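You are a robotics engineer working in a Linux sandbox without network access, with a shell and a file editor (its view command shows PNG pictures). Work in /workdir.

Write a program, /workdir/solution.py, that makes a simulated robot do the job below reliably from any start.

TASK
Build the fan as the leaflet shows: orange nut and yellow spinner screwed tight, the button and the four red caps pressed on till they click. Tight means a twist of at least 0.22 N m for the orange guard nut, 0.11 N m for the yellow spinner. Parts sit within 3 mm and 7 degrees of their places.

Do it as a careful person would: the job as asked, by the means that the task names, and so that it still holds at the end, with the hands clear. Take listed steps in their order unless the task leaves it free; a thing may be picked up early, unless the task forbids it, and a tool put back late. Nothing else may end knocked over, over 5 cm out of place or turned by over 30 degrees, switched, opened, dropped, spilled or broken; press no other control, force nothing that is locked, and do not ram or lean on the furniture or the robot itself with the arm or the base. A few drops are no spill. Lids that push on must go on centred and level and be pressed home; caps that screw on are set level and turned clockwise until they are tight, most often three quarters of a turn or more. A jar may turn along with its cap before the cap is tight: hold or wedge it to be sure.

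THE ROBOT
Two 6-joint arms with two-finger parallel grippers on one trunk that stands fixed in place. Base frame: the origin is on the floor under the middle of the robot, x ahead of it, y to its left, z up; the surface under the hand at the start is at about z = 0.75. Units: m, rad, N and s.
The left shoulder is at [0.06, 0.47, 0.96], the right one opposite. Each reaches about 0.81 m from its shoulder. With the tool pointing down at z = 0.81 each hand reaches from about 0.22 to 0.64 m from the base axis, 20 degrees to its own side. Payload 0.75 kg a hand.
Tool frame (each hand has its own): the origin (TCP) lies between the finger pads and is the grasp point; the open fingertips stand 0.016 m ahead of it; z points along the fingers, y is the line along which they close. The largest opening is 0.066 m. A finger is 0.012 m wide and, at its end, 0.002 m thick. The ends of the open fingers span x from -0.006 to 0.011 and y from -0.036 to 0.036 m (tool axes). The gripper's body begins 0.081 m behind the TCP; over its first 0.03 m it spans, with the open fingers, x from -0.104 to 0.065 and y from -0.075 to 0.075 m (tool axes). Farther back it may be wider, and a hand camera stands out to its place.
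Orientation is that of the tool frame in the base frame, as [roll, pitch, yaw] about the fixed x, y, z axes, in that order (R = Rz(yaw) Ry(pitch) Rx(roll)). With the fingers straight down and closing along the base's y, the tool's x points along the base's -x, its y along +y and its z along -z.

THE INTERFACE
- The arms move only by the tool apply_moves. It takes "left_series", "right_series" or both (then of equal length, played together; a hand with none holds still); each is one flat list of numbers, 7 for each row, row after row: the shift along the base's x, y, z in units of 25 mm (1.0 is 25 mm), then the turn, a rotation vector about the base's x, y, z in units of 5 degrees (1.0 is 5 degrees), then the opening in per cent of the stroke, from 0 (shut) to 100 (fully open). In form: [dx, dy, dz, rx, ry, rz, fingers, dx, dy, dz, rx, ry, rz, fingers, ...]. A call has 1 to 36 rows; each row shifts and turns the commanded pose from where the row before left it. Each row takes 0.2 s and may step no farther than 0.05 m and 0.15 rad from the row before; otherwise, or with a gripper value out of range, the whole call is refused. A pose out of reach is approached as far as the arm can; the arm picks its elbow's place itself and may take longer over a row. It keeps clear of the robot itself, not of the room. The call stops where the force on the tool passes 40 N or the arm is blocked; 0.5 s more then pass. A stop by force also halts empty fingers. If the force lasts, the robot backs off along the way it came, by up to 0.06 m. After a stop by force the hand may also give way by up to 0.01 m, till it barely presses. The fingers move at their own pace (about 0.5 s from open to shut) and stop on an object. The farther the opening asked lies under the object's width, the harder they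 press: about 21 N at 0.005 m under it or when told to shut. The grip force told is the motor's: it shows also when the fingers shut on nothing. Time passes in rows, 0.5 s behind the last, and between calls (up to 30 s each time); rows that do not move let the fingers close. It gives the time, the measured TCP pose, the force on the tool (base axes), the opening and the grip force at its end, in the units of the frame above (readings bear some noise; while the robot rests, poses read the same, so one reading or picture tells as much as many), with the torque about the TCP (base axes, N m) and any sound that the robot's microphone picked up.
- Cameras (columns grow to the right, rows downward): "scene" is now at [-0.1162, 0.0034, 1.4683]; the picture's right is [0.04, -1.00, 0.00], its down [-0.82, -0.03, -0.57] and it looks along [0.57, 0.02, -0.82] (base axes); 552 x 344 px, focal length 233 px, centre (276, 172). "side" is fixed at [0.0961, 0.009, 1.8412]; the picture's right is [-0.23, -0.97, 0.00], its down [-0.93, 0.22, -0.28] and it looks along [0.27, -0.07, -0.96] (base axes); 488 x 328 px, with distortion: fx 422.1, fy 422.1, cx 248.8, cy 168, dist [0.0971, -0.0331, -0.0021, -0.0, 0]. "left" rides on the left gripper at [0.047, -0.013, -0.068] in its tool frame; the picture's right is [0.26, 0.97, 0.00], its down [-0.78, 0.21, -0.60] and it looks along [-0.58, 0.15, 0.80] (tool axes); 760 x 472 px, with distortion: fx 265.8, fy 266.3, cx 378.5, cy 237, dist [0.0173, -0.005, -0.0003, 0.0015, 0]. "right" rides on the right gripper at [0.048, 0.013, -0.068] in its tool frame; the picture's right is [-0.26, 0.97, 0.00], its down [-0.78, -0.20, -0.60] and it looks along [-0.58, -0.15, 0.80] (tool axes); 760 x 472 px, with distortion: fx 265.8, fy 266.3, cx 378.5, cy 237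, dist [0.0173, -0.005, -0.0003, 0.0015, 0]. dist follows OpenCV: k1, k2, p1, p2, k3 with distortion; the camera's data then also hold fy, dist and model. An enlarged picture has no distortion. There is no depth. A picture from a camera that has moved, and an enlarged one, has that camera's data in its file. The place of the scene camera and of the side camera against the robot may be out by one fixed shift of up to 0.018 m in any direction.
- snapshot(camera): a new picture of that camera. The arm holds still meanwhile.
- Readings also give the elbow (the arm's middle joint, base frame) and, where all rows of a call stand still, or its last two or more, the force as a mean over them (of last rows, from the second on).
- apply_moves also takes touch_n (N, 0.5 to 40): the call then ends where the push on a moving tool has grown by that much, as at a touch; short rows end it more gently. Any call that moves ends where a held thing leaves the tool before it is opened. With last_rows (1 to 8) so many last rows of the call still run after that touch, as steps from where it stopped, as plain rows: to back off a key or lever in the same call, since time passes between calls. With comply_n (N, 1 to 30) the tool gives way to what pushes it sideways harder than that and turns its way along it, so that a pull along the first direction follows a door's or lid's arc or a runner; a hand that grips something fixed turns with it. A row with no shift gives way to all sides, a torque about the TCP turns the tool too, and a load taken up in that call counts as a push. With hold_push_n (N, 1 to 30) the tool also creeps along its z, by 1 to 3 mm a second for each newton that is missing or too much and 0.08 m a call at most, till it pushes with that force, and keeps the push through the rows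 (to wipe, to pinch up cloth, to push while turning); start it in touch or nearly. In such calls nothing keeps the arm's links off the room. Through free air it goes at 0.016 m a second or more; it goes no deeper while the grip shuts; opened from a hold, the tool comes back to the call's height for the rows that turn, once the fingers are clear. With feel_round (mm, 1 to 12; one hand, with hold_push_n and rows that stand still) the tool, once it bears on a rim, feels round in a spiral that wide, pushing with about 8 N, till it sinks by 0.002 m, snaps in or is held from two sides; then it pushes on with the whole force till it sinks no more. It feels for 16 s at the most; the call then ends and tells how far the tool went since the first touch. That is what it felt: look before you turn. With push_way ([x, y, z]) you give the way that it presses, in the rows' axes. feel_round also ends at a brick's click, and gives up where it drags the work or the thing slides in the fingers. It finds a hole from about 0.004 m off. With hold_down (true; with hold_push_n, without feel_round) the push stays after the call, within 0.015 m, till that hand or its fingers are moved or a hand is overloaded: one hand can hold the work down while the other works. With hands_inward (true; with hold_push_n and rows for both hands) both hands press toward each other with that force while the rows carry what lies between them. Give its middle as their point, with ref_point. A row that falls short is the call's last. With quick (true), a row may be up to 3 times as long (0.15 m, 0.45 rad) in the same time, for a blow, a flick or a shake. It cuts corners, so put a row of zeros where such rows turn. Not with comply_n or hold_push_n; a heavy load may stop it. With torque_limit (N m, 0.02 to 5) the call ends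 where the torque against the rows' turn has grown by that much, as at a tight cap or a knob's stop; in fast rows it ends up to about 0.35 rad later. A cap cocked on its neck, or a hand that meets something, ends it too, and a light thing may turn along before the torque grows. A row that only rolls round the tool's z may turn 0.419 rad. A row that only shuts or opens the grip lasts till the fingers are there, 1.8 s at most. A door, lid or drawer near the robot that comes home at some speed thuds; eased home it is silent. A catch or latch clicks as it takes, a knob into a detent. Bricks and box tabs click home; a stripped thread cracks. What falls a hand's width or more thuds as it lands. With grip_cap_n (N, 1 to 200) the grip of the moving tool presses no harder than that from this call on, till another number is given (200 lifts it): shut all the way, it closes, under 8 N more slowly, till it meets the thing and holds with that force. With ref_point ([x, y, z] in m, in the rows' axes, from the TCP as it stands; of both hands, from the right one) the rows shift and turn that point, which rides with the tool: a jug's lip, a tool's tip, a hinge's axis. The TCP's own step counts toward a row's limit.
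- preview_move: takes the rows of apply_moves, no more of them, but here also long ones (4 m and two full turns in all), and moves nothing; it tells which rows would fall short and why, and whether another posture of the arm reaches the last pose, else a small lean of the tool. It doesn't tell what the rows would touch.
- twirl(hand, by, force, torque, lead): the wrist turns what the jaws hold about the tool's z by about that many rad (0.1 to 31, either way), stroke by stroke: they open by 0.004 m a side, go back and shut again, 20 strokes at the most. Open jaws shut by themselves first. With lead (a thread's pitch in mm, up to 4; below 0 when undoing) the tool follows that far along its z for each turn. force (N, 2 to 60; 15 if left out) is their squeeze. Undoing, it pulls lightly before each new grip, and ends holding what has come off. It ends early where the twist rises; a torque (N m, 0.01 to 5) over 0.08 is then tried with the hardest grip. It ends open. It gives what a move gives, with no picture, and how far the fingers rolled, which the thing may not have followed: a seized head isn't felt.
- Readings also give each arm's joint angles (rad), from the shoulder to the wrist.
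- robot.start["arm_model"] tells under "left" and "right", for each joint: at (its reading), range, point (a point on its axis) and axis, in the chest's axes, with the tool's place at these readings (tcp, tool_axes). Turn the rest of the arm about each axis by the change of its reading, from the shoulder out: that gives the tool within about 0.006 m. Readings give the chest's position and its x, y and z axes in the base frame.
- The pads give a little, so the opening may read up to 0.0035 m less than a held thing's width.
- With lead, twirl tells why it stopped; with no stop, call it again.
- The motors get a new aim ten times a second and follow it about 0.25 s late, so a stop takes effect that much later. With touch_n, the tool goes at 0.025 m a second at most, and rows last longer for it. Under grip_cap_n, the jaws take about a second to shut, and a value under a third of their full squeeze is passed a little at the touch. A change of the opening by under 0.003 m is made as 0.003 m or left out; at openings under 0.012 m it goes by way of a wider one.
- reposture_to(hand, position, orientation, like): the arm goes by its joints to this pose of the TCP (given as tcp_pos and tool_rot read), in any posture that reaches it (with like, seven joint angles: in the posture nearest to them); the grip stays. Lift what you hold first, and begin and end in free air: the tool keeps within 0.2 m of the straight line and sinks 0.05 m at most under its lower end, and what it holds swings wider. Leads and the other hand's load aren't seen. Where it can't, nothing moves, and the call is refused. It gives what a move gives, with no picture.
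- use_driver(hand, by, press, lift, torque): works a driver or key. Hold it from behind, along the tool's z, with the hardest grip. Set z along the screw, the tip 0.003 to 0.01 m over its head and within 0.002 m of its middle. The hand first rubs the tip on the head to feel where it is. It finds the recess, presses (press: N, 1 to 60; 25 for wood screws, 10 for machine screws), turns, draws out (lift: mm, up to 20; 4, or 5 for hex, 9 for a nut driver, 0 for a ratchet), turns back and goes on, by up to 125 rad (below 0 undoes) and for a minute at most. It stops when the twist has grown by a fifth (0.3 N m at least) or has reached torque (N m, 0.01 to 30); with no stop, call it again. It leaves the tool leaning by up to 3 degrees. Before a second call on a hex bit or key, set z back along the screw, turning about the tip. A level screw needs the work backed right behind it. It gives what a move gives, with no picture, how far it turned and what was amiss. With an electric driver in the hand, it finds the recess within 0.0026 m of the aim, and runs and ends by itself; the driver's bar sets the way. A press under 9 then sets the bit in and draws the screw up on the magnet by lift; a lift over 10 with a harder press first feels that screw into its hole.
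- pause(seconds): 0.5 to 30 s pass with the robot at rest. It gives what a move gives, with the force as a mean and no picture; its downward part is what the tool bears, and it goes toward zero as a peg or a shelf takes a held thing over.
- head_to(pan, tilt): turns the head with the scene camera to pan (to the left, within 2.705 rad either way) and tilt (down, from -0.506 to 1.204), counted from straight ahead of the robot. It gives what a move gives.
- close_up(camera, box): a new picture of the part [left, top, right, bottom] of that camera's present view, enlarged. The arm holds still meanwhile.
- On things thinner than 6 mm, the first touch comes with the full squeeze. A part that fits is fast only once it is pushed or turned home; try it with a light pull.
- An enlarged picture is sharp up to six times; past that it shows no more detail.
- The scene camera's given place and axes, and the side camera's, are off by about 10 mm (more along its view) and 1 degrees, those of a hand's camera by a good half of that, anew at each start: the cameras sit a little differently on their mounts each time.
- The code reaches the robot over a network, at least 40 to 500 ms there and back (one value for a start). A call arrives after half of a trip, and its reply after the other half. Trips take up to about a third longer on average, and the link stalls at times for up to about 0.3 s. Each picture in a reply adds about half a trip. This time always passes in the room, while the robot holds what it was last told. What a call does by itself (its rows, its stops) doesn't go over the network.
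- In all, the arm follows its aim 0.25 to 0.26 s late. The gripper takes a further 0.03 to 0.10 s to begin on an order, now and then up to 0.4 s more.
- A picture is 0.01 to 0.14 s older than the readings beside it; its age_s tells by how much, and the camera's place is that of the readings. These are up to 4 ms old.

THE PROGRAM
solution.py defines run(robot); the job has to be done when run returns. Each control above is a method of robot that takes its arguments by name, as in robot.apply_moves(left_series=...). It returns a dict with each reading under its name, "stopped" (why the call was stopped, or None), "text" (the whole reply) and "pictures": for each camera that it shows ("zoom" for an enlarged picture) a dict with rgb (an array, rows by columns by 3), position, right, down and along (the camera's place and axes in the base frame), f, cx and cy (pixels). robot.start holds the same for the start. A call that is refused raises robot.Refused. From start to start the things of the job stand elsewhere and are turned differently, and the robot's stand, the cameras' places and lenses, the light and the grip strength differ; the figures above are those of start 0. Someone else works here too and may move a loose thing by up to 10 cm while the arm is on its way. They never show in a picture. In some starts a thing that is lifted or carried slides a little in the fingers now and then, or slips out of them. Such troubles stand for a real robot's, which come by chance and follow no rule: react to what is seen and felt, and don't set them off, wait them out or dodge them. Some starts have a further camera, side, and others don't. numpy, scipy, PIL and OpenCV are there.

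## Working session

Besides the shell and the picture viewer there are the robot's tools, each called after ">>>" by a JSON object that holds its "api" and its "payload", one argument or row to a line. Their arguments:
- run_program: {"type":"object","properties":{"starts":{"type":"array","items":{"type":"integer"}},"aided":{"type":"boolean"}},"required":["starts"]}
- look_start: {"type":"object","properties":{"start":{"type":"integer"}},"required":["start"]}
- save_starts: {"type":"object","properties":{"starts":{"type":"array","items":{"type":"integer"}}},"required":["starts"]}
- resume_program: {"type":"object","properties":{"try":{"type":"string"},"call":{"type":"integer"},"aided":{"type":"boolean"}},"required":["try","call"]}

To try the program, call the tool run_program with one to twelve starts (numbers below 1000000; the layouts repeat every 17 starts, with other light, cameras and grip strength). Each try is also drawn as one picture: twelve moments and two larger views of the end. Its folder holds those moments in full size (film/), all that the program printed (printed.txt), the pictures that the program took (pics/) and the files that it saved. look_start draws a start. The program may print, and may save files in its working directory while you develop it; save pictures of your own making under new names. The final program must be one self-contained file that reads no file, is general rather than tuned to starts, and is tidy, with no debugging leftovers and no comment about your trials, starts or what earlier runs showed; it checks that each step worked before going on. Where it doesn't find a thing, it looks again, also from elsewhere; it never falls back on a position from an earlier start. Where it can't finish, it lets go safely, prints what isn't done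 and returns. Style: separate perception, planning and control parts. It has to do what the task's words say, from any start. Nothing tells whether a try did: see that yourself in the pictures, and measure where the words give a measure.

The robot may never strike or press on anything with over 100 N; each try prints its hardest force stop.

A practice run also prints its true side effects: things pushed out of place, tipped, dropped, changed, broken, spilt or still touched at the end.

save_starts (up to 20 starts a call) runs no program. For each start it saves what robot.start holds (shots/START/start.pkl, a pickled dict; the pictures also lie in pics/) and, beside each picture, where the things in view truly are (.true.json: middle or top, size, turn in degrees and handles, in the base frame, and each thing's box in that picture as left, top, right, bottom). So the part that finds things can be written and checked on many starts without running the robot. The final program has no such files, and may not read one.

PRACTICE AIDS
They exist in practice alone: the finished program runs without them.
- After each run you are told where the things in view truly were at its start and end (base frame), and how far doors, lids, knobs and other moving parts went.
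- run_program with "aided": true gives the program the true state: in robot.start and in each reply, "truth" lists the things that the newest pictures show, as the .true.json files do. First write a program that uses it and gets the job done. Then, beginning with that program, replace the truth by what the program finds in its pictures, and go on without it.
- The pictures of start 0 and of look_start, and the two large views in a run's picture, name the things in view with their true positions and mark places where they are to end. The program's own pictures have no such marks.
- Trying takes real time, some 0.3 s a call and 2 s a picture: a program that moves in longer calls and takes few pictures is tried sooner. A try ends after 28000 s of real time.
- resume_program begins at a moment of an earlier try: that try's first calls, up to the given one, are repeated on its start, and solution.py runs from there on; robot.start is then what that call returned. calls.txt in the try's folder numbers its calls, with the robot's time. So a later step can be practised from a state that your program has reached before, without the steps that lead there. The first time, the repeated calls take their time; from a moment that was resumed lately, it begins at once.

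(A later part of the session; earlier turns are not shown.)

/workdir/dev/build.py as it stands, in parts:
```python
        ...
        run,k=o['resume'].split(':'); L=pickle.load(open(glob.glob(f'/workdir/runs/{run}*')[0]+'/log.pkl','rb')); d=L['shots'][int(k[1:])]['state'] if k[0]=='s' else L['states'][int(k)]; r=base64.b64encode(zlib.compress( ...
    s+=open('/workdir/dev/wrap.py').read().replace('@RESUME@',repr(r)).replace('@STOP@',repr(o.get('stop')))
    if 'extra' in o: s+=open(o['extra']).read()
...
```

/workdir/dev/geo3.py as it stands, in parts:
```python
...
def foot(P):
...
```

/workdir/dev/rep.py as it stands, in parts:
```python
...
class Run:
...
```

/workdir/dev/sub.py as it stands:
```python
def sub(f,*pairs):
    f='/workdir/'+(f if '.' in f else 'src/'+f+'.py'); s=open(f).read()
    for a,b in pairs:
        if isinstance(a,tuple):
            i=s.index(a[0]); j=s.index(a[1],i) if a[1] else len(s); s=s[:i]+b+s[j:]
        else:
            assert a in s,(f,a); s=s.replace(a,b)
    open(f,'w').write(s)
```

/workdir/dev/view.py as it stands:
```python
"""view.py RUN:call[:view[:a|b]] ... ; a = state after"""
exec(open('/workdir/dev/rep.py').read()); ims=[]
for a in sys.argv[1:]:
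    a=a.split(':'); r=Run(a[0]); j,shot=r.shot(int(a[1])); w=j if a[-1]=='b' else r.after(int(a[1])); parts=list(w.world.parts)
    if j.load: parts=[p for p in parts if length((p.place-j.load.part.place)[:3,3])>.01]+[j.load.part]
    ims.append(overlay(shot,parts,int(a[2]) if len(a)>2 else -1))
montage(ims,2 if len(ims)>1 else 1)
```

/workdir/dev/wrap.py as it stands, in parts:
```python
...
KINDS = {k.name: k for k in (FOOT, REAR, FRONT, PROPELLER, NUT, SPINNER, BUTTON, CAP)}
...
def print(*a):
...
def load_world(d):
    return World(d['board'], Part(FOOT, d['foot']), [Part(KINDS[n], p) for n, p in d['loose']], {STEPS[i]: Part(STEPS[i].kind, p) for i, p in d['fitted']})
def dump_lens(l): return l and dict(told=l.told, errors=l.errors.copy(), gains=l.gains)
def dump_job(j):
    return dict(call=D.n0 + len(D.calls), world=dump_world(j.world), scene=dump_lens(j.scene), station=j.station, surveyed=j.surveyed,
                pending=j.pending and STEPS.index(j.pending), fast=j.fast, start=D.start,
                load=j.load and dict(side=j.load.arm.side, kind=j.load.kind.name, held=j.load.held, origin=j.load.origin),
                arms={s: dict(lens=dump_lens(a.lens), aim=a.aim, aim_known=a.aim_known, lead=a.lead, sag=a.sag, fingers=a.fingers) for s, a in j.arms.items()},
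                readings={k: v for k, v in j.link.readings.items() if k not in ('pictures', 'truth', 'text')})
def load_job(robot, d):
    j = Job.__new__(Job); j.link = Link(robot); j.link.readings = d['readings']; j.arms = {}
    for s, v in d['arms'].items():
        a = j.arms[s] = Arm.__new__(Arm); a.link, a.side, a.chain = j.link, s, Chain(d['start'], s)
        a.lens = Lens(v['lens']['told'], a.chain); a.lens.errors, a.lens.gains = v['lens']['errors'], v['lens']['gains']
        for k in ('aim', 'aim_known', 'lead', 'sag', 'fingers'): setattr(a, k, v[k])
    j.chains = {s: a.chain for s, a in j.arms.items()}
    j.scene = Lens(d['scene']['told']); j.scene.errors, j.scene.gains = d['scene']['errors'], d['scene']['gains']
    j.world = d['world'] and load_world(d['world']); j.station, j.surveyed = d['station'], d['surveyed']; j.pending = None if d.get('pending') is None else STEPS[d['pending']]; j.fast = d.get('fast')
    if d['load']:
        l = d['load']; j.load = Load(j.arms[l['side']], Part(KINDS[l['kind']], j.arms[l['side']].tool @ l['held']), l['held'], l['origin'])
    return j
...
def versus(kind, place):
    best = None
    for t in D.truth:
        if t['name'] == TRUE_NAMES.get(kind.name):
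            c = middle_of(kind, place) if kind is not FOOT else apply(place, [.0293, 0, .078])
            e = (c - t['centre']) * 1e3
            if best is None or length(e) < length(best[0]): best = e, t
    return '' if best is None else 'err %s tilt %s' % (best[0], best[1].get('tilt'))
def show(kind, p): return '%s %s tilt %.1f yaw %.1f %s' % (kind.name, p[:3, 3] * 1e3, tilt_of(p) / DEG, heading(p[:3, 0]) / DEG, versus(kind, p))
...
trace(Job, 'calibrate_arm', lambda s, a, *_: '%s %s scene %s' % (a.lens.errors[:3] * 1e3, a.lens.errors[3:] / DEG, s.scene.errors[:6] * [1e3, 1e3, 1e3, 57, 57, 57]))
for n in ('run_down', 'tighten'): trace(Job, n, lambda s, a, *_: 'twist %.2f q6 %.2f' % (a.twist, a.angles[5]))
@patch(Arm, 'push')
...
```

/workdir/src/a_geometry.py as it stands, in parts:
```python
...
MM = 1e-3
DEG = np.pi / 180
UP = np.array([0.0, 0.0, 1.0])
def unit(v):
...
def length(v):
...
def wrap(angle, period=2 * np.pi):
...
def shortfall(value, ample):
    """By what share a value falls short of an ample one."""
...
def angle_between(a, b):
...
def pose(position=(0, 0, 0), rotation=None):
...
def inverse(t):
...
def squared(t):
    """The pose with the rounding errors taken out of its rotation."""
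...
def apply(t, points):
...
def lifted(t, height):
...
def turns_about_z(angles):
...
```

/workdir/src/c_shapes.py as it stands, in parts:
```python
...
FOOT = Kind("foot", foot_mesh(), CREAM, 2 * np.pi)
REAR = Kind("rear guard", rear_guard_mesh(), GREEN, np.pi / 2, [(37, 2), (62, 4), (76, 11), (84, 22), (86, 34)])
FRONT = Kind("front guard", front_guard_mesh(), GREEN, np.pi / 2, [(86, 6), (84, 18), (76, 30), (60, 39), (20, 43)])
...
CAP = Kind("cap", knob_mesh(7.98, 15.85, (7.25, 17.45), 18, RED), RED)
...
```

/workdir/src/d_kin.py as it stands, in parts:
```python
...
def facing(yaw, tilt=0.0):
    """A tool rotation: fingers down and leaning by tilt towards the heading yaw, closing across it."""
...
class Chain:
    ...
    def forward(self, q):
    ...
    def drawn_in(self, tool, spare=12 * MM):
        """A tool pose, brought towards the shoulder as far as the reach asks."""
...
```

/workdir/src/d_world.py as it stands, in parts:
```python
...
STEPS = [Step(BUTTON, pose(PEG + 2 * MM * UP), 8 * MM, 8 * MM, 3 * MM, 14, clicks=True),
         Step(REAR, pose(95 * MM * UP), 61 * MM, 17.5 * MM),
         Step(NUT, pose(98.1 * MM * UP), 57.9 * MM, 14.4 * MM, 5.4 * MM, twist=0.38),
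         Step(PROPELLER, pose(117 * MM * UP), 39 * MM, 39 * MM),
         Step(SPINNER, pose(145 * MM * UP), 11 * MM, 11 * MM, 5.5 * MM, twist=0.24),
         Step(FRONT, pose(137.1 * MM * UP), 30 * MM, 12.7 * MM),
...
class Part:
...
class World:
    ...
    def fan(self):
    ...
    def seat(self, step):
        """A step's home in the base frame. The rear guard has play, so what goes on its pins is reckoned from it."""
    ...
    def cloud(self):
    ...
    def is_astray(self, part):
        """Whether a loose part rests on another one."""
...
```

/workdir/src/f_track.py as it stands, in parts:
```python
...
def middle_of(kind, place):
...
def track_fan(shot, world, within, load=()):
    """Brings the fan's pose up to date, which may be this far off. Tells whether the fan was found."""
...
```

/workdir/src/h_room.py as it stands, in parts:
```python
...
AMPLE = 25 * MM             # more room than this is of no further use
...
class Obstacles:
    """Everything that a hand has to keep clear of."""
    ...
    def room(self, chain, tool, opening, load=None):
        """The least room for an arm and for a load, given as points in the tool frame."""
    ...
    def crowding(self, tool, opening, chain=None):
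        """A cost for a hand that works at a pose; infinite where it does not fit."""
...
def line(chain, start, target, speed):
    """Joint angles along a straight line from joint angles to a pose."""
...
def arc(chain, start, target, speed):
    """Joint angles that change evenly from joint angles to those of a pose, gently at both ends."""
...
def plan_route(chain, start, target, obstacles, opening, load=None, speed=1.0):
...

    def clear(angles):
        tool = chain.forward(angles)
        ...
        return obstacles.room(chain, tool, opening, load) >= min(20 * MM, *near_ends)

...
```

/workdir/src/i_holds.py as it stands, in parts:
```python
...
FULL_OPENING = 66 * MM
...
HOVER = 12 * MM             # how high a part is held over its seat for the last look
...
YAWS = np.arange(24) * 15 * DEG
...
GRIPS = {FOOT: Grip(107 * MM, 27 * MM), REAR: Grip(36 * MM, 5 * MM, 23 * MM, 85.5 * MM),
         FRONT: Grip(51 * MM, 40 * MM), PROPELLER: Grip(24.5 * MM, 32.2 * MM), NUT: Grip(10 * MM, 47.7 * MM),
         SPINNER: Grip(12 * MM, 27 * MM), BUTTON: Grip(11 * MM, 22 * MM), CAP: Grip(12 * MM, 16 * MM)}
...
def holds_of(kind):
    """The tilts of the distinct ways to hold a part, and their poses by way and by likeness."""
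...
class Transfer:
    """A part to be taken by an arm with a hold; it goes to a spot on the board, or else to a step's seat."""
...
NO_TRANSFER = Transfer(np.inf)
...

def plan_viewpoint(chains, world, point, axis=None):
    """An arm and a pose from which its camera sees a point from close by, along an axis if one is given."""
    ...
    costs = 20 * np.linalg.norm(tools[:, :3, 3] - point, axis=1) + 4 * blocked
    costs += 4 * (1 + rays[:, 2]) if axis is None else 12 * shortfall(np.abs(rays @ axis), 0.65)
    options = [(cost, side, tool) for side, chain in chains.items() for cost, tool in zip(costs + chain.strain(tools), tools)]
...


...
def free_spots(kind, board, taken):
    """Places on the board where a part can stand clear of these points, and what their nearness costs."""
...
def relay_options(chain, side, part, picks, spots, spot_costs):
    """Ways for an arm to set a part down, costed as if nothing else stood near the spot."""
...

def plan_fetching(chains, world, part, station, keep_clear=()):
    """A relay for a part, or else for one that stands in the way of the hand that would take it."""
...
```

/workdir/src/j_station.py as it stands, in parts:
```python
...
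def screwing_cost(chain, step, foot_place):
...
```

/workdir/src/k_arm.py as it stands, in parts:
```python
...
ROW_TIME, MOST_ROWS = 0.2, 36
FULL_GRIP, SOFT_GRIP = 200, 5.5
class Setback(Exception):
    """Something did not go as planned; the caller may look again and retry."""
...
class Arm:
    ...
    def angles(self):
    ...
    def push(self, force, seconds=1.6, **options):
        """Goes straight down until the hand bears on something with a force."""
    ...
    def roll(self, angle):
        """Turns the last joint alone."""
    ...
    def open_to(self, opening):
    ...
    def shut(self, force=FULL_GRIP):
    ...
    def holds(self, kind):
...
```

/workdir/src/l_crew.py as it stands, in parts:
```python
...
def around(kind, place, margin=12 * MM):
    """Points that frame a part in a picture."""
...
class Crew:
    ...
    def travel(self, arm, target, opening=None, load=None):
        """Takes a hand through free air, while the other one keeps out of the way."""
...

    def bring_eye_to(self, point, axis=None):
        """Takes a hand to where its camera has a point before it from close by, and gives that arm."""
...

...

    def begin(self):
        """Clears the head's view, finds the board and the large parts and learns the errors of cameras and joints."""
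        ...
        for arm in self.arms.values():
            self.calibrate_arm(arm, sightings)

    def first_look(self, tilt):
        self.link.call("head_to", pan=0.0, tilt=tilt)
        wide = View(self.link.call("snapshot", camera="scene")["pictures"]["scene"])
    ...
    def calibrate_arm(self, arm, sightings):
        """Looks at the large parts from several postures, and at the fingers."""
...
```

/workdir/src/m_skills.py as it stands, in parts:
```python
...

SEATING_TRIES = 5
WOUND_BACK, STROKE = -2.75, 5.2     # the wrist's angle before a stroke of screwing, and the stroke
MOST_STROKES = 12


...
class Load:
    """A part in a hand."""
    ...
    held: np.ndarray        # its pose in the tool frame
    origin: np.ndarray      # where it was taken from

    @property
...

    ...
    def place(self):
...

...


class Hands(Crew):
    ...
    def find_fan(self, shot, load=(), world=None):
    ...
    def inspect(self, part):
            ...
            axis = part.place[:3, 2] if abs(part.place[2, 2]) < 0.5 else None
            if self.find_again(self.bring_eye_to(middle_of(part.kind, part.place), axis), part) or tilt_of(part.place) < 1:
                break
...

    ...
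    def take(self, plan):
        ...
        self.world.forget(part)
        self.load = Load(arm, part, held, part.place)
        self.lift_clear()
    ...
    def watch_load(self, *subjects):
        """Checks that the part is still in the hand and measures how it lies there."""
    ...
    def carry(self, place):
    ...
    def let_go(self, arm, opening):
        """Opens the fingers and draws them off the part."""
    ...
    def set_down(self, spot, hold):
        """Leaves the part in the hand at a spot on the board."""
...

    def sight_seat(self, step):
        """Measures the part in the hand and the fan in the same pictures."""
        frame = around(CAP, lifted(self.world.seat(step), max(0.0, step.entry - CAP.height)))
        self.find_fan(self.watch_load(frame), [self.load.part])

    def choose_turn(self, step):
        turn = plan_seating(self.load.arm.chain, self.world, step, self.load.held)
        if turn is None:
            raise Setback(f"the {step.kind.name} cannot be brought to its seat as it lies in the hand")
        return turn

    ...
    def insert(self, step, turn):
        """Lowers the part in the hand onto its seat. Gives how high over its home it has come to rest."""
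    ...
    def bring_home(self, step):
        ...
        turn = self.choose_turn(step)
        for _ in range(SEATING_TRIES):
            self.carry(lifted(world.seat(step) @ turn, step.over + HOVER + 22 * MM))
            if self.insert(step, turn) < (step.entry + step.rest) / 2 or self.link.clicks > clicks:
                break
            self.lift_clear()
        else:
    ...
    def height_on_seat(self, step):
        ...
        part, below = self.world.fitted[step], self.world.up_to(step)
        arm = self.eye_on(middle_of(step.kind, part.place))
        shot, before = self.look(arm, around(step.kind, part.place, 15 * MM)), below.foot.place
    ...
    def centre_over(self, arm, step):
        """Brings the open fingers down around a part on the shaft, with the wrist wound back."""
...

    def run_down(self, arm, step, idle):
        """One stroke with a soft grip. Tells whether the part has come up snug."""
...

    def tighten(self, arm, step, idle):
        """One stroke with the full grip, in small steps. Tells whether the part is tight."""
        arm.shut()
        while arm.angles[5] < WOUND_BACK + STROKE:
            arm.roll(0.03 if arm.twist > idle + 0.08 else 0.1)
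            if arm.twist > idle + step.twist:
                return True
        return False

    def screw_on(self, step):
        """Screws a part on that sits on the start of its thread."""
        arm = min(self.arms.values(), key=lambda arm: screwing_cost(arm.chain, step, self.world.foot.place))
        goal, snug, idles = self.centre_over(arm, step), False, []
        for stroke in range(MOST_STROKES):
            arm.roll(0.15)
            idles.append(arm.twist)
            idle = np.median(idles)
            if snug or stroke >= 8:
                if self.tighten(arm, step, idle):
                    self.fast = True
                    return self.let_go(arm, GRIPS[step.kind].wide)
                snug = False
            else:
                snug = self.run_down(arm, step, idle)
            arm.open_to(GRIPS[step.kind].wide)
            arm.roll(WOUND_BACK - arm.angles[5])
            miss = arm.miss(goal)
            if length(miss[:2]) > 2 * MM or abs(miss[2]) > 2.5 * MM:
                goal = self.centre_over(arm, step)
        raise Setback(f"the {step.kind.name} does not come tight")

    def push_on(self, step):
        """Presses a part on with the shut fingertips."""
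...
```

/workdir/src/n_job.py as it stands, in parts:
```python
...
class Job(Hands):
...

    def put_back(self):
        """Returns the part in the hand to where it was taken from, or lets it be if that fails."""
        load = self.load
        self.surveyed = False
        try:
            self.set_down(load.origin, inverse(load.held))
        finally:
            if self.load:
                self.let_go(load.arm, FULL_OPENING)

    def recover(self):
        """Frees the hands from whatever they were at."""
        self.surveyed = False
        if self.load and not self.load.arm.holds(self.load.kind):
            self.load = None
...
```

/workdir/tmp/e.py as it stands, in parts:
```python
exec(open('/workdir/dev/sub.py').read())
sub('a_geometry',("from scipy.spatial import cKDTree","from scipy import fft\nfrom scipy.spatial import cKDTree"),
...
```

View /workdir/tmp/m.png

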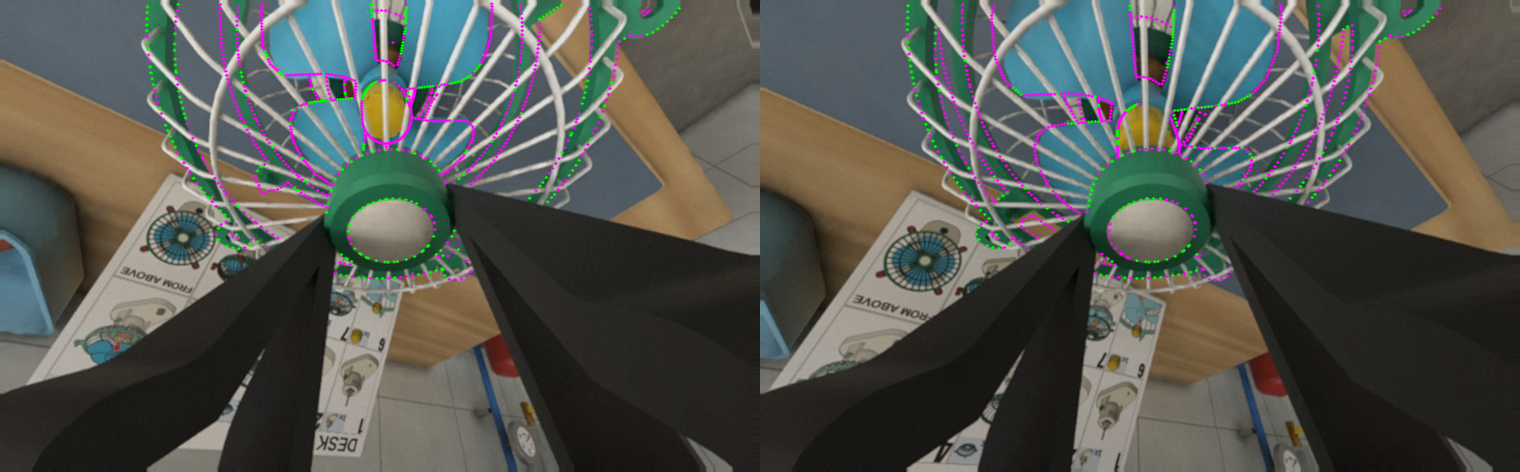

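```bash
cd /workdir; cat > tmp/ed.py <<'EOF'
exec(open('/workdir/dev/sub.py').read())
sub('m_skills',
("SEATING_TRIES = 5\n", "SEATING_TURNS = np.array([0, 1, -1, 0, 2, -2]) * DEG     # how the front guard is turned from try to try\n"),
("MOST_STROKES = 12\n", "SOFT_STROKES, MOST_STROKES = 7, 12\n"),
("    origin: np.ndarray      # where it was taken from\n", "    plan: Transfer\n"),
("Load(arm, part, held, part.place)", "Load(arm, part, held, plan)"),
(("    def sight_seat(self, step):", "    def choose_turn"), '''    def sight_seat(self, step):
        """Measures the part in the hand and the fan in the same pictures. The front guard may hide the fan."""
        frame = around(CAP, lifted(self.world.seat(step), max(0.0, step.entry - CAP.height)))
        shot = self.watch_load(frame)
        if step.kind is not FRONT:
            self.find_fan(shot, [self.load.part])
        elif self.load.place[2, 3] > self.world.seat(step)[2, 3] + step.over + HOVER:
            any(track_fan(shot, self.world, within, [self.load.part]) for within in (4 * MM, 25 * MM))

'''),
('''        for _ in range(SEATING_TRIES):
            self.carry(lifted(world.seat(step) @ turn, step.over + HOVER + 22 * MM))
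            if self.insert(step, turn) < (step.entry + step.rest) / 2 or self.link.clicks > clicks:
                break
''','''        for twist in turns_about_z(SEATING_TURNS * (step.kind is FRONT)):
            self.carry(lifted(world.seat(step) @ turn, step.over + HOVER + 22 * MM))
            if self.insert(step, turn @ twist) < (step.entry + step.rest) / 2 or self.link.clicks > clicks:
                break
'''),
(("    def run_down(self", "    def push_on"), '''    def tighten(self, arm, step, idle):
        """One stroke in small steps, given the twist that the wrist shows when idle. Tells whether the part is tight."""
        while arm.angles[5] < WOUND_BACK + STROKE:
            arm.roll(0.03 if arm.twist > idle + 0.08 else 0.15)
            if arm.twist > idle + step.twist:
                return True
        return False

    def screw_on(self, step):
        """Runs a part down its thread with a soft grip, which slips when the part is snug, and then tightens it."""
        arm = min(self.arms.values(), key=lambda arm: screwing_cost(arm.chain, step, self.world.foot.place))
        goal, idles = self.centre_over(arm, step), []
        for stroke in range(MOST_STROKES):
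            arm.roll(0.15)
            idles.append(arm.twist)
            arm.shut(SOFT_GRIP if stroke < SOFT_STROKES else FULL_GRIP)
            if not arm.holds(step.kind):
                raise Setback(f"the fingers shut to {arm.opening / MM:.0f} mm on the {step.kind.name}")
            if stroke < SOFT_STROKES:
                arm.roll(STROKE)
            elif self.tighten(arm, step, np.median(idles)):
                self.fast = True
                return self.let_go(arm, GRIPS[step.kind].wide)
            arm.open_to(GRIPS[step.kind].wide)
            arm.roll(WOUND_BACK - arm.angles[5])
            miss = arm.miss(goal)
            if length(miss[:2]) > 2 * MM or abs(miss[2]) > 2.5 * MM:
                goal = self.centre_over(arm, step)
        raise Setback(f"the {step.kind.name} does not come tight")

'''),
("self.bring_eye_to(middle_of(part.kind, part.place), axis)", "self.bring_eye_to(part, axis)"),
("self.eye_on(middle_of(step.kind, part.place))", "self.eye_on(part)"),
)
sub('l_crew',
(("    def bring_eye_to", "    def begin"), '''    def bring_eye_to(self, part, axis=None):
        """Takes a hand to where its camera has a part before it from close by, and gives that arm."""
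        side, tool = plan_viewpoint(self.chains, self.world, part, axis)
        if side is None:
            raise Setback(f"no hand can be brought to have a close look at the {part.kind.name}")
        self.travel(self.arms[side], tool, FULL_OPENING)
        return self.arms[side]

    def eye_on(self, part):
        """An arm whose camera has a part before it from close by; one is taken there if need be."""
        for arm in self.arms.values():
            ahead = apply(inverse(arm.tool @ arm.lens.mount), middle_of(part.kind, part.place))
            if length(ahead) < 0.24 and angle_between(ahead, UP) < 50 * DEG:
                return arm
        return self.bring_eye_to(part)

'''),
('''            self.calibrate_arm(arm, sightings)

''','''            self.calibrate_arm(arm, sightings)
        self.world.loose = [part for part in self.world.loose if not self.world.is_astray(part)]

'''))
sub('h_room',
(("    def clear(angles):", None), '''    def clear(angles, widening):
        tool = chain.forward(angles)
        near_ends = [room + widening * length(tool[:3, 3] - end[:3, 3]) for room, end in zip(end_rooms, ends)]
        return obstacles.room(chain, tool, opening, load) >= min(20 * MM, *near_ends)

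    for widening, height in itertools.product((0.3, 0.1, 0.02), np.arange(min(end[2, 3] for end in ends), 1.16, 0.025)):
        first, last = (chain.drawn_in(lifted(end, height - end[2, 3])) if end[2, 3] < height else None for end in ends)
        path = [start]
        if first is not None:
            path += line(chain, start, first, 0.7 * speed)
            path += path[-1:]
        path += arc(chain, path[-1], target if last is None else last, speed)
        if last is not None:
            path += path[-1:] + line(chain, path[-1], target, 0.7 * speed)
        if all(clear(b, widening) and clear((a + b) / 2, widening) for a, b in zip(path, path[1:])):
            return path[1:]
    return None
'''))
sub('i_holds',
(("def plan_viewpoint", "    costs += 4 * (1 + rays"), '''def plan_viewpoint(chains, world, part, axis=None):
    """An arm and a pose from which its camera sees a part from close by, along an axis if one is given."""
    obstacles, sight, point = Obstacles(world), unit(np.array([-47.0, 0, 68])), middle_of(part.kind, part.place)
    rotations = [facing(yaw, tilt * DEG) for yaw in YAWS for tilt in (-15, 0, 15, 30)]
    tools = np.array([pose(point - distance * turn @ sight, turn) for turn in rotations for distance in (0.08, 0.12, 0.16)])
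    rays = tools[:, :3, :3] @ sight
    others = cKDTree(np.vstack([apply(other.place, other.kind.cloud) for other in world.parts if other is not part]))
    gaps = others.query(point - rays[:, None] * np.linspace(0.01, 0.16, 31)[:, None], distance_upper_bound=AMPLE)[0]
    costs = 20 * np.linalg.norm(tools[:, :3, 3] - point, axis=1) + 2 * shortfall(gaps, 12 * MM).sum(1)
'''),
("def plan_fetching(", '''def plan_unloading(chain, world, taken):
    """A spot for a part that was taken for a transfer which cannot be done."""
    kind, obstacles = taken.part.kind, Obstacles(world)
    picks = np.where(np.abs(holds_of(kind)[1] - taken.hold).max((2, 3)) < 1e-6, 0, np.inf)
    spots, costs = free_spots(kind, world.board, world.cloud())
    costs += 3 * np.linalg.norm(spots - taken.part.place[:3, 3], axis=1)
    options = sorted(relay_options(chain, taken.side, taken.part, picks, spots, costs), key=lambda plan: plan.cost)
    return next((plan for plan in options if np.isfinite(
        plan.cost + obstacles.crowding(plan.spot @ plan.hold, GRIPS[kind].wide, chain))), NO_TRANSFER)


def plan_fetching('''))
sub('n_job',
(("    def put_back(self):", "    def recover"), '''    def put_back(self):
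        """Leaves the part in the hand on the board, or on whatever is under it if there is no way to the board."""
        load = self.load
        self.surveyed = False
        plan = plan_unloading(load.arm.chain, self.world, load.plan)
        try:
            if plan.part:
                self.set_down(plan.spot, plan.hold)
        finally:
            if self.load:
                load.arm.push(2, MOST_ROWS * ROW_TIME)
                self.let_go(load.arm, FULL_OPENING)

'''))
sub('dev/wrap.py',
("held=j.load.held, origin=j.load.origin)", "held=j.load.held, hold=j.load.plan.hold)"),
("j.load = Load(j.arms[l['side']], Part(KINDS[l['kind']], j.arms[l['side']].tool @ l['held']), l['held'], l['origin'])", "p = Part(KINDS[l['kind']], j.arms[l['side']].tool @ l['held']); j.load = Load(j.arms[l['side']], p, l['held'], Transfer(0, l['side'], p, l.get('hold')))"),
("for n in ('run_down', 'tighten')", "for n in ('tighten',)"),
("    return World(d['board'], Part(FOOT, d['foot']), [Part(KINDS[n], p) for n, p in d['loose']], {STEPS[i]: Part(STEPS[i].kind, p) for i, p in d['fitted']})",
 "    return World(d['board'], Part(FOOT, squared(d['foot'])), [Part(KINDS[n], squared(p)) for n, p in d['loose']], {STEPS[i]: Part(STEPS[i].kind, squared(p)) for i, p in d['fitted']})"),
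("'err %s tilt %s' % (best[0], best[1].get('tilt'))", "'err %s tilt %s' % (best[0], best[1].get('tilt')) + (' yaw %s' % best[1].get('turn') if kind in (REAR, FRONT) else '')"),
)
EOF
python tmp/ed.py; python - <<'EOF'
import json
d=json.load(open('/workdir/shots/0/pics/000_scene.true.json')); print(d if isinstance(d,dict) else d[:3])
EOF
python dev/build.py 'stop=D.setbacks>=3' resume=054_start0:16
```

```text
{'time_s': 0.0, 'things': [{'name': 'fan foot with motor', 'centre': [0.523, -0.029, 0.835], 'size': [0.127, 0.191, 0.156], 'yaw': -69.0, 'tilt': 0, 'foot_top_z': [0.757, 0.913], 'box': [271, 120, 308, 165]}, {'name': 'rear guard', 'centre': [0.5, 0.31, 0.785], 'size': [0.176, 0.176, 0.055], 'yaw': -90.0, 'tilt': 0, 'foot_top_z': [0.757, 0.812], 'box': [190, 128, 228, 163]}, {'name': 'blue propeller', 'centre': [0.37, 0.165, 0.771], 'size': [0.142, 0.142, 0.028], 'yaw': -90.0, 'tilt': 0, 'foot_top_z': [0.757, 0.785], 'box': [219, 161, 258, 192]}, {'name': 'front guard', 'centre': [0.471, -0.379, 0.785], 'size': [0.176, 0.176, 0.056], 'yaw': -17.0, 'tilt': 0, 'foot_top_z': [0.757, 0.813], 'box': [356, 141, 402, 181]}, {'name': 'black push button', 'centre': [0.455, -0.199, 0.766], 'size': [0.022, 0.022, 0.017], 'yaw': 150.0, 'tilt': 0, 'foot_top_z': [0.757, 0.774], 'box': [331, 157, 337, 164]}, {'name': 'orange guard nut', 'centre': [0.57, -0.19, 0.764], 'size': [0.048, 0.048, 0.014], 'yaw': 85.0, 'tilt': 0, 'foot_top_z': [0.757, 0.771], 'box': [323, 134, 335, 145]}, {'name': 'yellow spinner', 'centre': [0.291, -0.168, 0.768], 'size': [0.027, 0.027, 0.021], 'yaw': 87.0, 'tilt': 0, 'foot_top_z': [0.757, 0.778], 'box': [326, 193, 334, 202]}, {'name': 'red guard cap', 'centre': [0.275, -0.148, 0.758], 'size': [0.016, 0.016, 0.018], 'yaw': 86.0, 'tilt': 90, 'foot_top_z':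 [0.747, 0.769]}, {'name': 'red guard cap', 'centre': [0.311, -0.371, 0.766], 'size': [0.016, 0.016, 0.018], 'yaw': 111.0, 'tilt': 0, 'foot_top_z': [0.757, 0.775]}, {'name': 'red guard cap', 'centre': [0.39, -0.234, 0.766], 'size': [0.016, 0.016, 0.018], 'yaw': 35.0, 'tilt': 0, 'foot_top_z': [0.757, 0.775]}, {'name': 'red guard cap', 'centre': [0.314, -0.29, 0.766], 'size': [0.016, 0.016, 0.018], 'yaw': 68.0, 'tilt': 0, 'foot_top_z': [0.757, 0.775]}, {'name': 'fan parts board', 'centre': [0.445, 0.01, 0.754], 'size': [0.8, 0.31, 0.008], 'yaw': -90.0, 'tilt': 0, 'foot_top_z': [0.75, 0.757], 'box': [170, 133, 392, 201]}, {'name': 'desk fan leaflet', 'centre': [0.766, 0.008, 0.883], 'size': [0.42, 0.193, 0.265], 'yaw': -95.0, 'tilt': 0, 'foot_top_z': [0.75, 1.015], 'box': [234, 45, 339, 128]}]}
resume at call 694
2873 lines
```

```bash
cd /workdir; sed -i "s/best\[1\].get('turn')/best[1].get('yaw')/" dev/wrap.py; python dev/build.py 'stop=D.setbacks>=3' resume=054_start0:16
```

```text
resume at call 694
2873 lines
```

>>> {"api": "resume_program", "payload": {
  "try": "054_start0",
  "call": 694,
  "aided": true
}}

```text
start 0: the program ran to its end; ended at 1308 s after 159 calls; force stops 0; side effects: fan cap is still touched; picture: runs/055_start0/film.png
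truly, at the start (base frame, m): fan foot with motor middle [0.523, -0.029, 0.835], turned -69.0 degrees; rear guard middle [0.5, 0.31, 0.785], turned -90.0 degrees; blue propeller middle [0.37, 0.165, 0.771], turned -90.0 degrees; front guard middle [0.471, -0.379, 0.785], turned -17.0 degrees; black push button middle [0.455, -0.199, 0.766], turned 150.0 degrees; orange guard nut middle [0.57, -0.19, 0.764], turned 85.0 degrees; yellow spinner middle [0.291, -0.168, 0.768], turned 87.0 degrees; red guard cap middle [0.275, -0.148, 0.758], turned 86.0 degrees; red guard cap middle [0.311, -0.371, 0.766], turned 111.0 degrees; red guard cap middle [0.39, -0.234, 0.766], turned 35.0 degrees; red guard cap middle [0.314, -0.29, 0.766], turned 68.0 degrees; fan parts board middle [0.445, 0.01, 0.754], turned -90.0 degrees; desk fan leaflet middle [0.766, 0.008, 0.883], turned -95.0 degrees
truly, at the end (base frame, m): fan foot with motor middle [0.367, -0.051, 0.835], turned -71.0 degrees; rear guard middle [0.396, -0.042, 0.88], turned -71.0 degrees; blue propeller middle [0.396, -0.043, 0.888], turned -24.0 degrees; front guard middle [0.395, -0.043, 0.922], turned 19.0 degrees; black push button middle [0.301, -0.076, 0.788], turned -70.0 degrees; orange guard nut middle [0.396, -0.043, 0.862], turned 115.0 degrees; yellow spinner middle [0.396, -0.043, 0.913], turned 98.0 degrees; red guard cap middle [0.275, -0.148, 0.758], turned 88.0 degrees; red guard cap middle [0.437, 0.044, 0.972], turned -19.0 degrees; red guard cap middle [0.352, -0.131, 0.908], turned 86.0 degrees; red guard cap middle [0.485, -0.086, 0.908], turned -173.0 degrees; fan parts board middle [0.446, 0.011, 0.754], turned -90.0 degrees; desk fan leaflet middle [0.766, 0.008, 0.883], turned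 -95.0 degrees
truly, parts that move: clothes peg jaw turns from 0 (shut) to 18 (open) degrees: -0 at the start, -0 to -0 on the way, -0 at the end; clothes peg jaw turns from 0 (shut) to 18 (open) degrees: -0 at the start, -0 to -0 on the way, -0 at the end; clothes peg jaw turns from 0 (shut) to 18 (open) degrees: -0 at the start, -0 to -0 on the way, -0 at the end; clothes peg jaw turns from 0 (shut) to 18 (open) degrees: -0 at the start, -0 to -0 on the way, -0 at the end; clothes peg jaw turns from 0 (shut) to 18 (open) degrees: -0 at the start, -0 to -0 on the way, -0 at the end; tumble dryer water tank slides from 0 (shut) to 200 (open) mm: 0 at the start, 0 to 0 on the way, 0 at the end
699 Setback: the left arm stopped: stopped in row 34 (left hand): the arm was blocked (arm near the robot's body); the commanded pose is now the measured one.
706 Setback: the left arm stopped: out of reach.
850 Setback: the fan is not where it was.
halted
calls 159 cpu 10 wall 814
```

```bash
cd /workdir; python dev/tr.py 055_start0 690 860 | cut -c1-200
```

```text
694 === act 0 cpu 1 wall 631
697 .s 0.92/290 cap [287.7 -145.8 757.9] tilt 88.2 yaw -161.0 err [3.7 2.4 0.2] tilt 90
699 REPLY 34 the arm was blocked (arm near the robot's body); None
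699 PRINT Setback: the left arm stopped: stopped in row 34 the arm was blocked (arm near the robot's body); the commanded pose is now the measured one.
699 recover
699 === act 1 cpu 2 wall 639
699 survey
705  0.58/352 front guard [478.8 -372.4 757.6] tilt 0.3 yaw 74.0 err [7.7 5.6 0.6] tilt 0 yaw -17.0
705  0.85/66 cap [287.2 -145.8 757.9] tilt 88.1 yaw 112.8 err [3.2 2.5 0.2] tilt 90
705  1.00/69 cap [395.3 -228.6 757.3] tilt 0.8 yaw 0.0 err [5.3 4.3 0.3] tilt 0
705  1.00/41 cap [320.2 -285.9 757.1] tilt 0.7 yaw 0.0 err [6.1 3 0.1] tilt 0
705  0.95/41 cap [318.6 -367.1 757] tilt 0.3 yaw 0.0 err [7.6 2.9 -0] tilt 0
705  0.86/707 rear guard [396.3 -36.3 852.2] tilt 0.2 yaw -158.9 err [1.2 4.7 -0.4] tilt 0 yaw -70.0
705 -> None
706 PRINT Setback: the left arm stopped: out of reach.
706 recover
706 === act 2 cpu 2 wall 646
706 survey
712  0.59/385 front guard [478.9 -372.5 757.4] tilt 0.2 yaw 74.0 err [7.8 5.5 0.4] tilt 0 yaw -17.0
712  0.86/67 cap [287.2 -145.8 757.9] tilt 88.2 yaw 110.8 err [3.2 2.6 0.2] tilt 90
712  1.00/69 cap [395.4 -228.7 757.3] tilt 0.5 yaw -0.0 err [5.4 4.3 0.3] tilt 0
712  1.00/41 cap [320.2 -286 757.1] tilt 0.5 yaw 0.0 err [6.2 2.9 0.1] tilt 0
712  0.95/41 cap [318.6 -367.1 756.9] tilt 0.2 yaw 0.0 err [7.5 2.9 -0.1] tilt 0
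712  0.85/692 rear guard [396.1 -36.3 852.5] tilt 0.2 yaw -158.9 err [1 4.7 -0.1] tilt 0 yaw -70.0
712 -> None
715 .s 0.92/239 cap [286.8 -144.5 756.6] tilt 88.9 yaw 142.8 err [2.8 3.9 -1.3] tilt 90
715 === act 3 cpu 4 wall 655
715 -> right front guard [478.3 -372.7 758.3] tilt 0.2 yaw 73.8 err [7.2 5.4 1.3] tilt 0 yaw -17.0 tilt 8 cost 1.0 step 5
718  0.62/251 front guard [478.3 -372.1 758.5] tilt 0.1 yaw 73.8 err [7.2 5.9 1.5] tilt 0 yaw -17.0
718  0.62/251 front guard [478.3 -372.1 758.5] tilt 0.1 yaw 73.8 err [7.2 5.9 1.5] tilt 0 yaw -17.0
723 creep left -0.4 miss [3 1.8 0.9] turn [0.1 -0.6 0.3] Fz 1.7
724 shut 38.8
727  0.65/195 front guard [479.3 -371.5 802.9] tilt 0.7 yaw 73.6 err [7.1 6.2 0.9] tilt 1 yaw -17.0
727  0.65/195 front guard [479.3 -371.5 802.9] tilt 0.7 yaw 73.6 err [7.1 6.2 0.9] tilt 1 yaw -17.0
727 -> held [7.1 0 61.2] [-7.3 0.1 -56.8] o 38.8
727 bring_home front guard
729  0.63/188 front guard [397.5 -40.6 958.3] tilt 0.5 yaw 110.5 err [2.4 5.5 -1.7] tilt 0 yaw 20.0
729  0.63/187 front guard [397.5 -40.6 958.3] tilt 0.5 yaw 110.5 err [2.4 5.5 -1.7] tilt 0 yaw 20.0
729 -> held [7.2 0 61.2] [-7.3 0.1 -56.8] o 38.8
729  0.60/143 rear guard [397 -35.4 850.9] tilt 0.1 yaw -158.8 err [2 5.6 -1.7] tilt 0 yaw -70.0
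730 insert front guard [0 0 0]
736 creep left -0.1 miss [-0.1 0.6 0.1] turn [-0.2 0 0] Fz 2.1
737  0.63/183 front guard [397.8 -36.7 917.6] tilt 0.2 yaw 111.0 err [1.8 5.2 -1.4] tilt 1 yaw 20.0
737  0.63/184 front guard [397.8 -36.7 917.6] tilt 0.2 yaw 111.0 err [1.8 5.2 -1.4] tilt 1 yaw 20.0
737 -> held [7.2 0 61.2] [-7.3 0.1 -56.8] o 38.8
742 creep left 0.6 miss [0.4 -0.3 -0.6] turn [-0.1 0.3 0] Fz 2.3
743 push 4.0 0.4 {'feel_round': 4.0} moved [0.2 -2.4 -15.9 2 -1.6 0.3] Fz 5.5 ['[-0.0004, -0.0024, -0.001]']
743 -> -0.0005
747 === act 4 cpu 5 wall 715
747 height_on_seat front guard
748  0.40/83 rear guard [397.6 -36.6 851.2] tilt 0.6 yaw -160.1 err [2.8 5.6 -1.4] tilt 0 yaw -72.0
748  0.74/165 front guard [397 -37.5 893.4] tilt 0.3 yaw -160.5 err [2 5.7 -0.6] tilt 0 yaw 18.0
748 -> 0.0001
748 === act 5 cpu 5 wall 716
748 -> right cap [395 -229.6 757.2] tilt 0.2 yaw -0.0 err [5 3.4 0.2] tilt 0 tilt 0 cost 0.2 step 6
752 .s 1.00/256 cap [394.8 -228.4 757.9] tilt 0.3 yaw 0.0 err [4.9 4.5 0.9] tilt 0
758 creep left 0.4 miss [0 0.3 -0.4] turn [-0.3 0.2 0.2] Fz 3.9
759 shut 14.7
763  1.00/258 cap [393.2 -230.1 803.1] tilt 2.1 yaw -0.2 err [3.9 5 1.1] tilt 0
763 -> held [3.6 -0.1 21.5] [1.4 1.7 -57.3] o 14.7
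763 bring_home cap
766  1.00/226 cap [355.2 -127.8 938.8] tilt 0.4 yaw 49.4 err [3.2 4.2 -0.2] tilt 2
766 -> held [3.6 -0.1 21.5] [1.9 1.6 -57.2] o 14.7
766  0.66/162 group [397 -36.7 850.7] tilt 1.0 yaw -160.5
767 insert cap [0 0 0]
772 creep left 0.1 miss [-1.3 0.6 -0.1] turn [-0.1 0.2 0.4] Fz 3.3
774  1.00/227 cap [356.8 -126.9 919.1] tilt 1.1 yaw 49.1 err [2.9 4 1.1] tilt 3
774 -> held [3.8 0.1 21.1] [2.6 1.3 -57.2] o 14.7
774  0.70/136 group [397 -37 850.6] tilt 0.9 yaw -160.5
777 creep left 0.3 miss [0.5 -0.3 -0.3] turn [-0.2 -0.2 -0.2] Fz 1.5
778 push 10 0.4 {'feel_round': 4.0} moved [-0.4 0.1 -9.3 0.1 -0.2 0.1] Fz 1.7 ['[-0.0008, -0.0005, -0.0061]']
778 -> 0.0017
779 push 12 2.4 {} moved [0.7 0.9 -1.4 0.7 -0.6 -0] Fz 14.2 []
780 REPLY None snap
780 push 16 2.4 {} moved [0.1 0 -3.3 0.3 -0.3 0] Fz 17.9 []
784 === act 6 cpu 6 wall 753
784 height_on_seat cap
786  0.50/101 group [397.2 -37.6 852.3] tilt 0.1 yaw -160.6
786  0.95/306 cap [354.5 -126.4 898.7] tilt 0.4 yaw -114.9 err [3.4 4.6 -0.3] tilt 0
786 -> 0.0003
786 === act 7 cpu 7 wall 755
786 -> right cap [319.8 -286.9 757.2] tilt 0.2 yaw 0.0 err [5.8 2.1 0.2] tilt 0 tilt -8 cost 1.1 step 7
790 .s 1.00/243 cap [320.1 -285.4 758.2] tilt 0.4 yaw -0.0 err [6.1 3.6 1.2] tilt 0
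796 creep left 0.0 miss [-0.2 0.8 -0.1] turn [-0.2 0 0.2] Fz 3
797 shut 15.0
801  0.95/262 cap [322.6 -285.8 806] tilt 0.3 yaw 0.3 err [5.7 3.2 0] tilt 1
801 -> held [2.1 0 22.7] [6.9 0 -56.9] o 15.0
801 bring_home cap
805  0.93/214 cap [481.3 -86.3 942.2] tilt 0.7 yaw 129.2 err [4.4 7.7 0.2] tilt 1
805 -> held [2.7 0.2 22.3] [7.3 -0.3 -56.8] o 15.0
805  0.49/123 group [398.5 -36.7 852.3] tilt 0.6 yaw -160.4
806 insert cap [0 0 0]
811 creep left -1.7 miss [0.5 -0.8 1.7] turn [0.2 0 -0.2] Fz 2.9
813  0.96/233 cap [488.6 -77.7 916.7] tilt 0.7 yaw 124.5 err [3.7 7.4 -0.3] tilt 1
813 -> held [2.6 0.2 22.5] [7.2 -0.4 -56.8] o 15.0
813  0.57/73 group [399.2 -36.6 851.6] tilt 0.4 yaw -160.7
814 creep left -0.2 miss [0.6 0.1 0.2] turn [0.6 -0.9 0.2] Fz 1.9
815 REPLY 2 it sank and bears again, or is held from two sides; snap
815 push 10 0.4 {'feel_round': 4.0} moved [1.8 0.9 -11.2 1 -1.5 -0.3] Fz 1.5 ['[0.0018, 0.0007, -0.0017]']
815 -> -0.0005
819 === act 8 cpu 8 wall 785
819 height_on_seat cap
821  0.67/169 group [398.7 -37.8 851.7] tilt 1.4 yaw -160.0
821  0.99/221 cap [488.5 -78.7 898.1] tilt 0.8 yaw -26.8 err [3.4 7.4 -0.9] tilt 0
821 -> -0.0002
821 === act 9 cpu 8 wall 786
821 -> right cap [318.2 -367.9 757.1] tilt 0.1 yaw -0.0 err [7.2 2.1 0.1] tilt 0 tilt -22 cost 3.6 step 8
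825 .s 0.93/214 cap [317.8 -366.4 758.3] tilt 1.3 yaw -0.0 err [7 3.7 1.3] tilt 0
831 creep left 0.0 miss [0 -0.1 -0] turn [0.4 0.1 -0.1] Fz 2.2
832 shut 15.0
836  0.88/241 cap [317.2 -366.9 801.6] tilt 2.0 yaw 2.3 err [6.3 3.8 -0.4] tilt 1
836 -> held [-1.5 0.2 24.6] [21.8 -2.8 -52.9] o 15.0
836 bring_home cap
840  0.89/187 cap [432.2 45 938.3] tilt 5.5 yaw -126.9 err [1 7.4 -1.8] tilt 3
840 -> held [-1.4 -0.1 23.4] [24.2 0.9 -51.9] o 15.0
840  0.65/107 group [397.9 -36.1 851.1] tilt 0.8 yaw -160.3
841 insert cap [0 0 0]
848 creep left 2.4 miss [-0.2 -1.1 -2.4] turn [-0.3 0.3 0.1] Fz 3.9
850  0.82/214 cap [441 56 918.9] tilt 1.5 yaw -129.8 err [0.8 7 -2.1] tilt 2
850  0.83/216 cap [441.4 55.9 919] tilt 2.9 yaw -125.3 err [1 7 -2] tilt 2
850 -> held [-1.2 0 23.5] [23.2 -0.2 -52.4] o 15.0
850  0.72/33 group [398.3 -35.4 851.1] tilt 0.3 yaw -160.0
850  0.14/10 group [335.4 -140 852.6] tilt 0.2 yaw -168.0
850 PRINT Setback: the fan is not where it was.
850 recover
853 === act 10 cpu 10 wall 814
853 end cpu 10 wall 814
```

```bash
cd /workdir; cat > tmp/a.py <<'EOF'
exec(open('/workdir/dev/rep.py').read())
r=Run('055_start0')
np.set_printoptions(precision=3,suppress=True)
for c in (695,698,699,706,713):
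    n,k,rep=r.L['calls'][c-r.n0-1]
    print(c,n,list(k), len(k.get('left_series',[]))//7); print(rep['text'][:900] if c in (699,706) else (rep['left_tcp_pos'],rep['left_tool_rot'],rep['left_joint angles'],rep['left_elbow']))
EOF
python tmp/a.py; python dev/view.py 055_start0:697:0 055_start0:850:0 055_start0:850:1 055_start0:705:0:b
```

```text
695 apply_moves ['right_series'] 0
([0.2896, 0.5024, 1.0485], [3.107, 0.044, -3.135], [-0.113, -0.452, 0.0, 2.049, -0.031, 1.499, -0.105], [-0.017, 0.4611, 1.2558])
698 apply_moves ['right_series'] 0
([0.2896, 0.5024, 1.0485], [3.107, 0.044, -3.135], [-0.113, -0.452, 0.0, 2.049, -0.031, 1.499, -0.105], [-0.017, 0.4611, 1.2558])
699 apply_moves ['left_series'] 34
time_s: 1055.8
left_tcp_pos: [0.2121, -0.1252, 0.8346]
left_tool_rot: [3.14, 0.3, 2.616]
left_ft_force: [0.6, -1.4, -5.4]
left_torque: [-0.09, -0.04, 0.07]
left_opening: 0.0658
left_finger_force: 0.0
left_joint angles: [1.395, 0.963, 0.0, 0.799, -0.246, 1.196, 0.937]
left_elbow: [0.1089, 0.194, 1.082]
left hand out of reach, approached as far as the arm can: row 34 (row 34: the arm would meet the robot's body; short by 0.01 m and 0.0 rad)
right_tcp_pos: [0.2707, -0.5078, 1.0363]
right_tool_rot: [-3.107, -0.047, -3.123]
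right_ft_force: [-0.3, 1.0, -0.9]
right_torque: [-0.05, -0.02, -0.06]
right_opening: 0.0658
right_finger_force: 0.1
right_joint angles: [-0.138, -0.45, 0.0, 2.089, -0.042, 1.545, -0.157]
right_elbow: [-0.016, -0.4589, 1.256]
left joints allow a turn about the tool's z of: [3.84, -2.094]
chest position: [0.0, 0.0002, 0.96]
chest axes: [[1.0, 0.0, 0.0], [0.0, 1.0, 0.0], [0.0
706 apply_moves ['left_series'] 34
time_s: 1074.3
left_tcp_pos: [0.2136, -0.1254, 0.8233]
left_tool_rot: [-3.133, 0.307, 2.608]
left_ft_force: [0.9, -2.7, 3.6]
left_torque: [0.13, 0.08, -0.08]
left_opening: 0.0658
left_finger_force: 0.1
left_joint angles: [1.391, 0.962, 0.0, 0.841, -0.248, 1.14, 0.937]
left_elbow: [0.11, 0.194, 1.083]
left hand out of reach, approached as far as the arm can: row 34 (row 34: the arm would meet the robot's body; short by 0.017 m and 0.0 rad)
right_tcp_pos: [0.2708, -0.5078, 1.0365]
right_tool_rot: [-3.107, -0.047, -3.123]
right_ft_force: [-0.1, -0.6, 0.3]
right_torque: [-0.02, 0.0, -0.04]
right_opening: 0.0658
right_finger_force: 0.0
right_joint angles: [-0.138, -0.45, 0.0, 2.089, -0.042, 1.545, -0.157]
right_elbow: [-0.016, -0.4589, 1.256]
left joints allow a turn about the tool's z of: [0.0, -0.873]
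chest position: [0.0, 0.0002, 0.96]
chest axes: [[1.0, 0.0, 0.0], [0.0, 1.0, 0.0], [0.0, 0
713 apply_moves ['left_series'] 34
([0.2153, -0.13, 0.8198], [-3.11, 0.316, 2.609], [1.386, 0.972, 0.0, 0.834, -0.239, 1.112, 0.93], [0.112, 0.193, 1.08])
```

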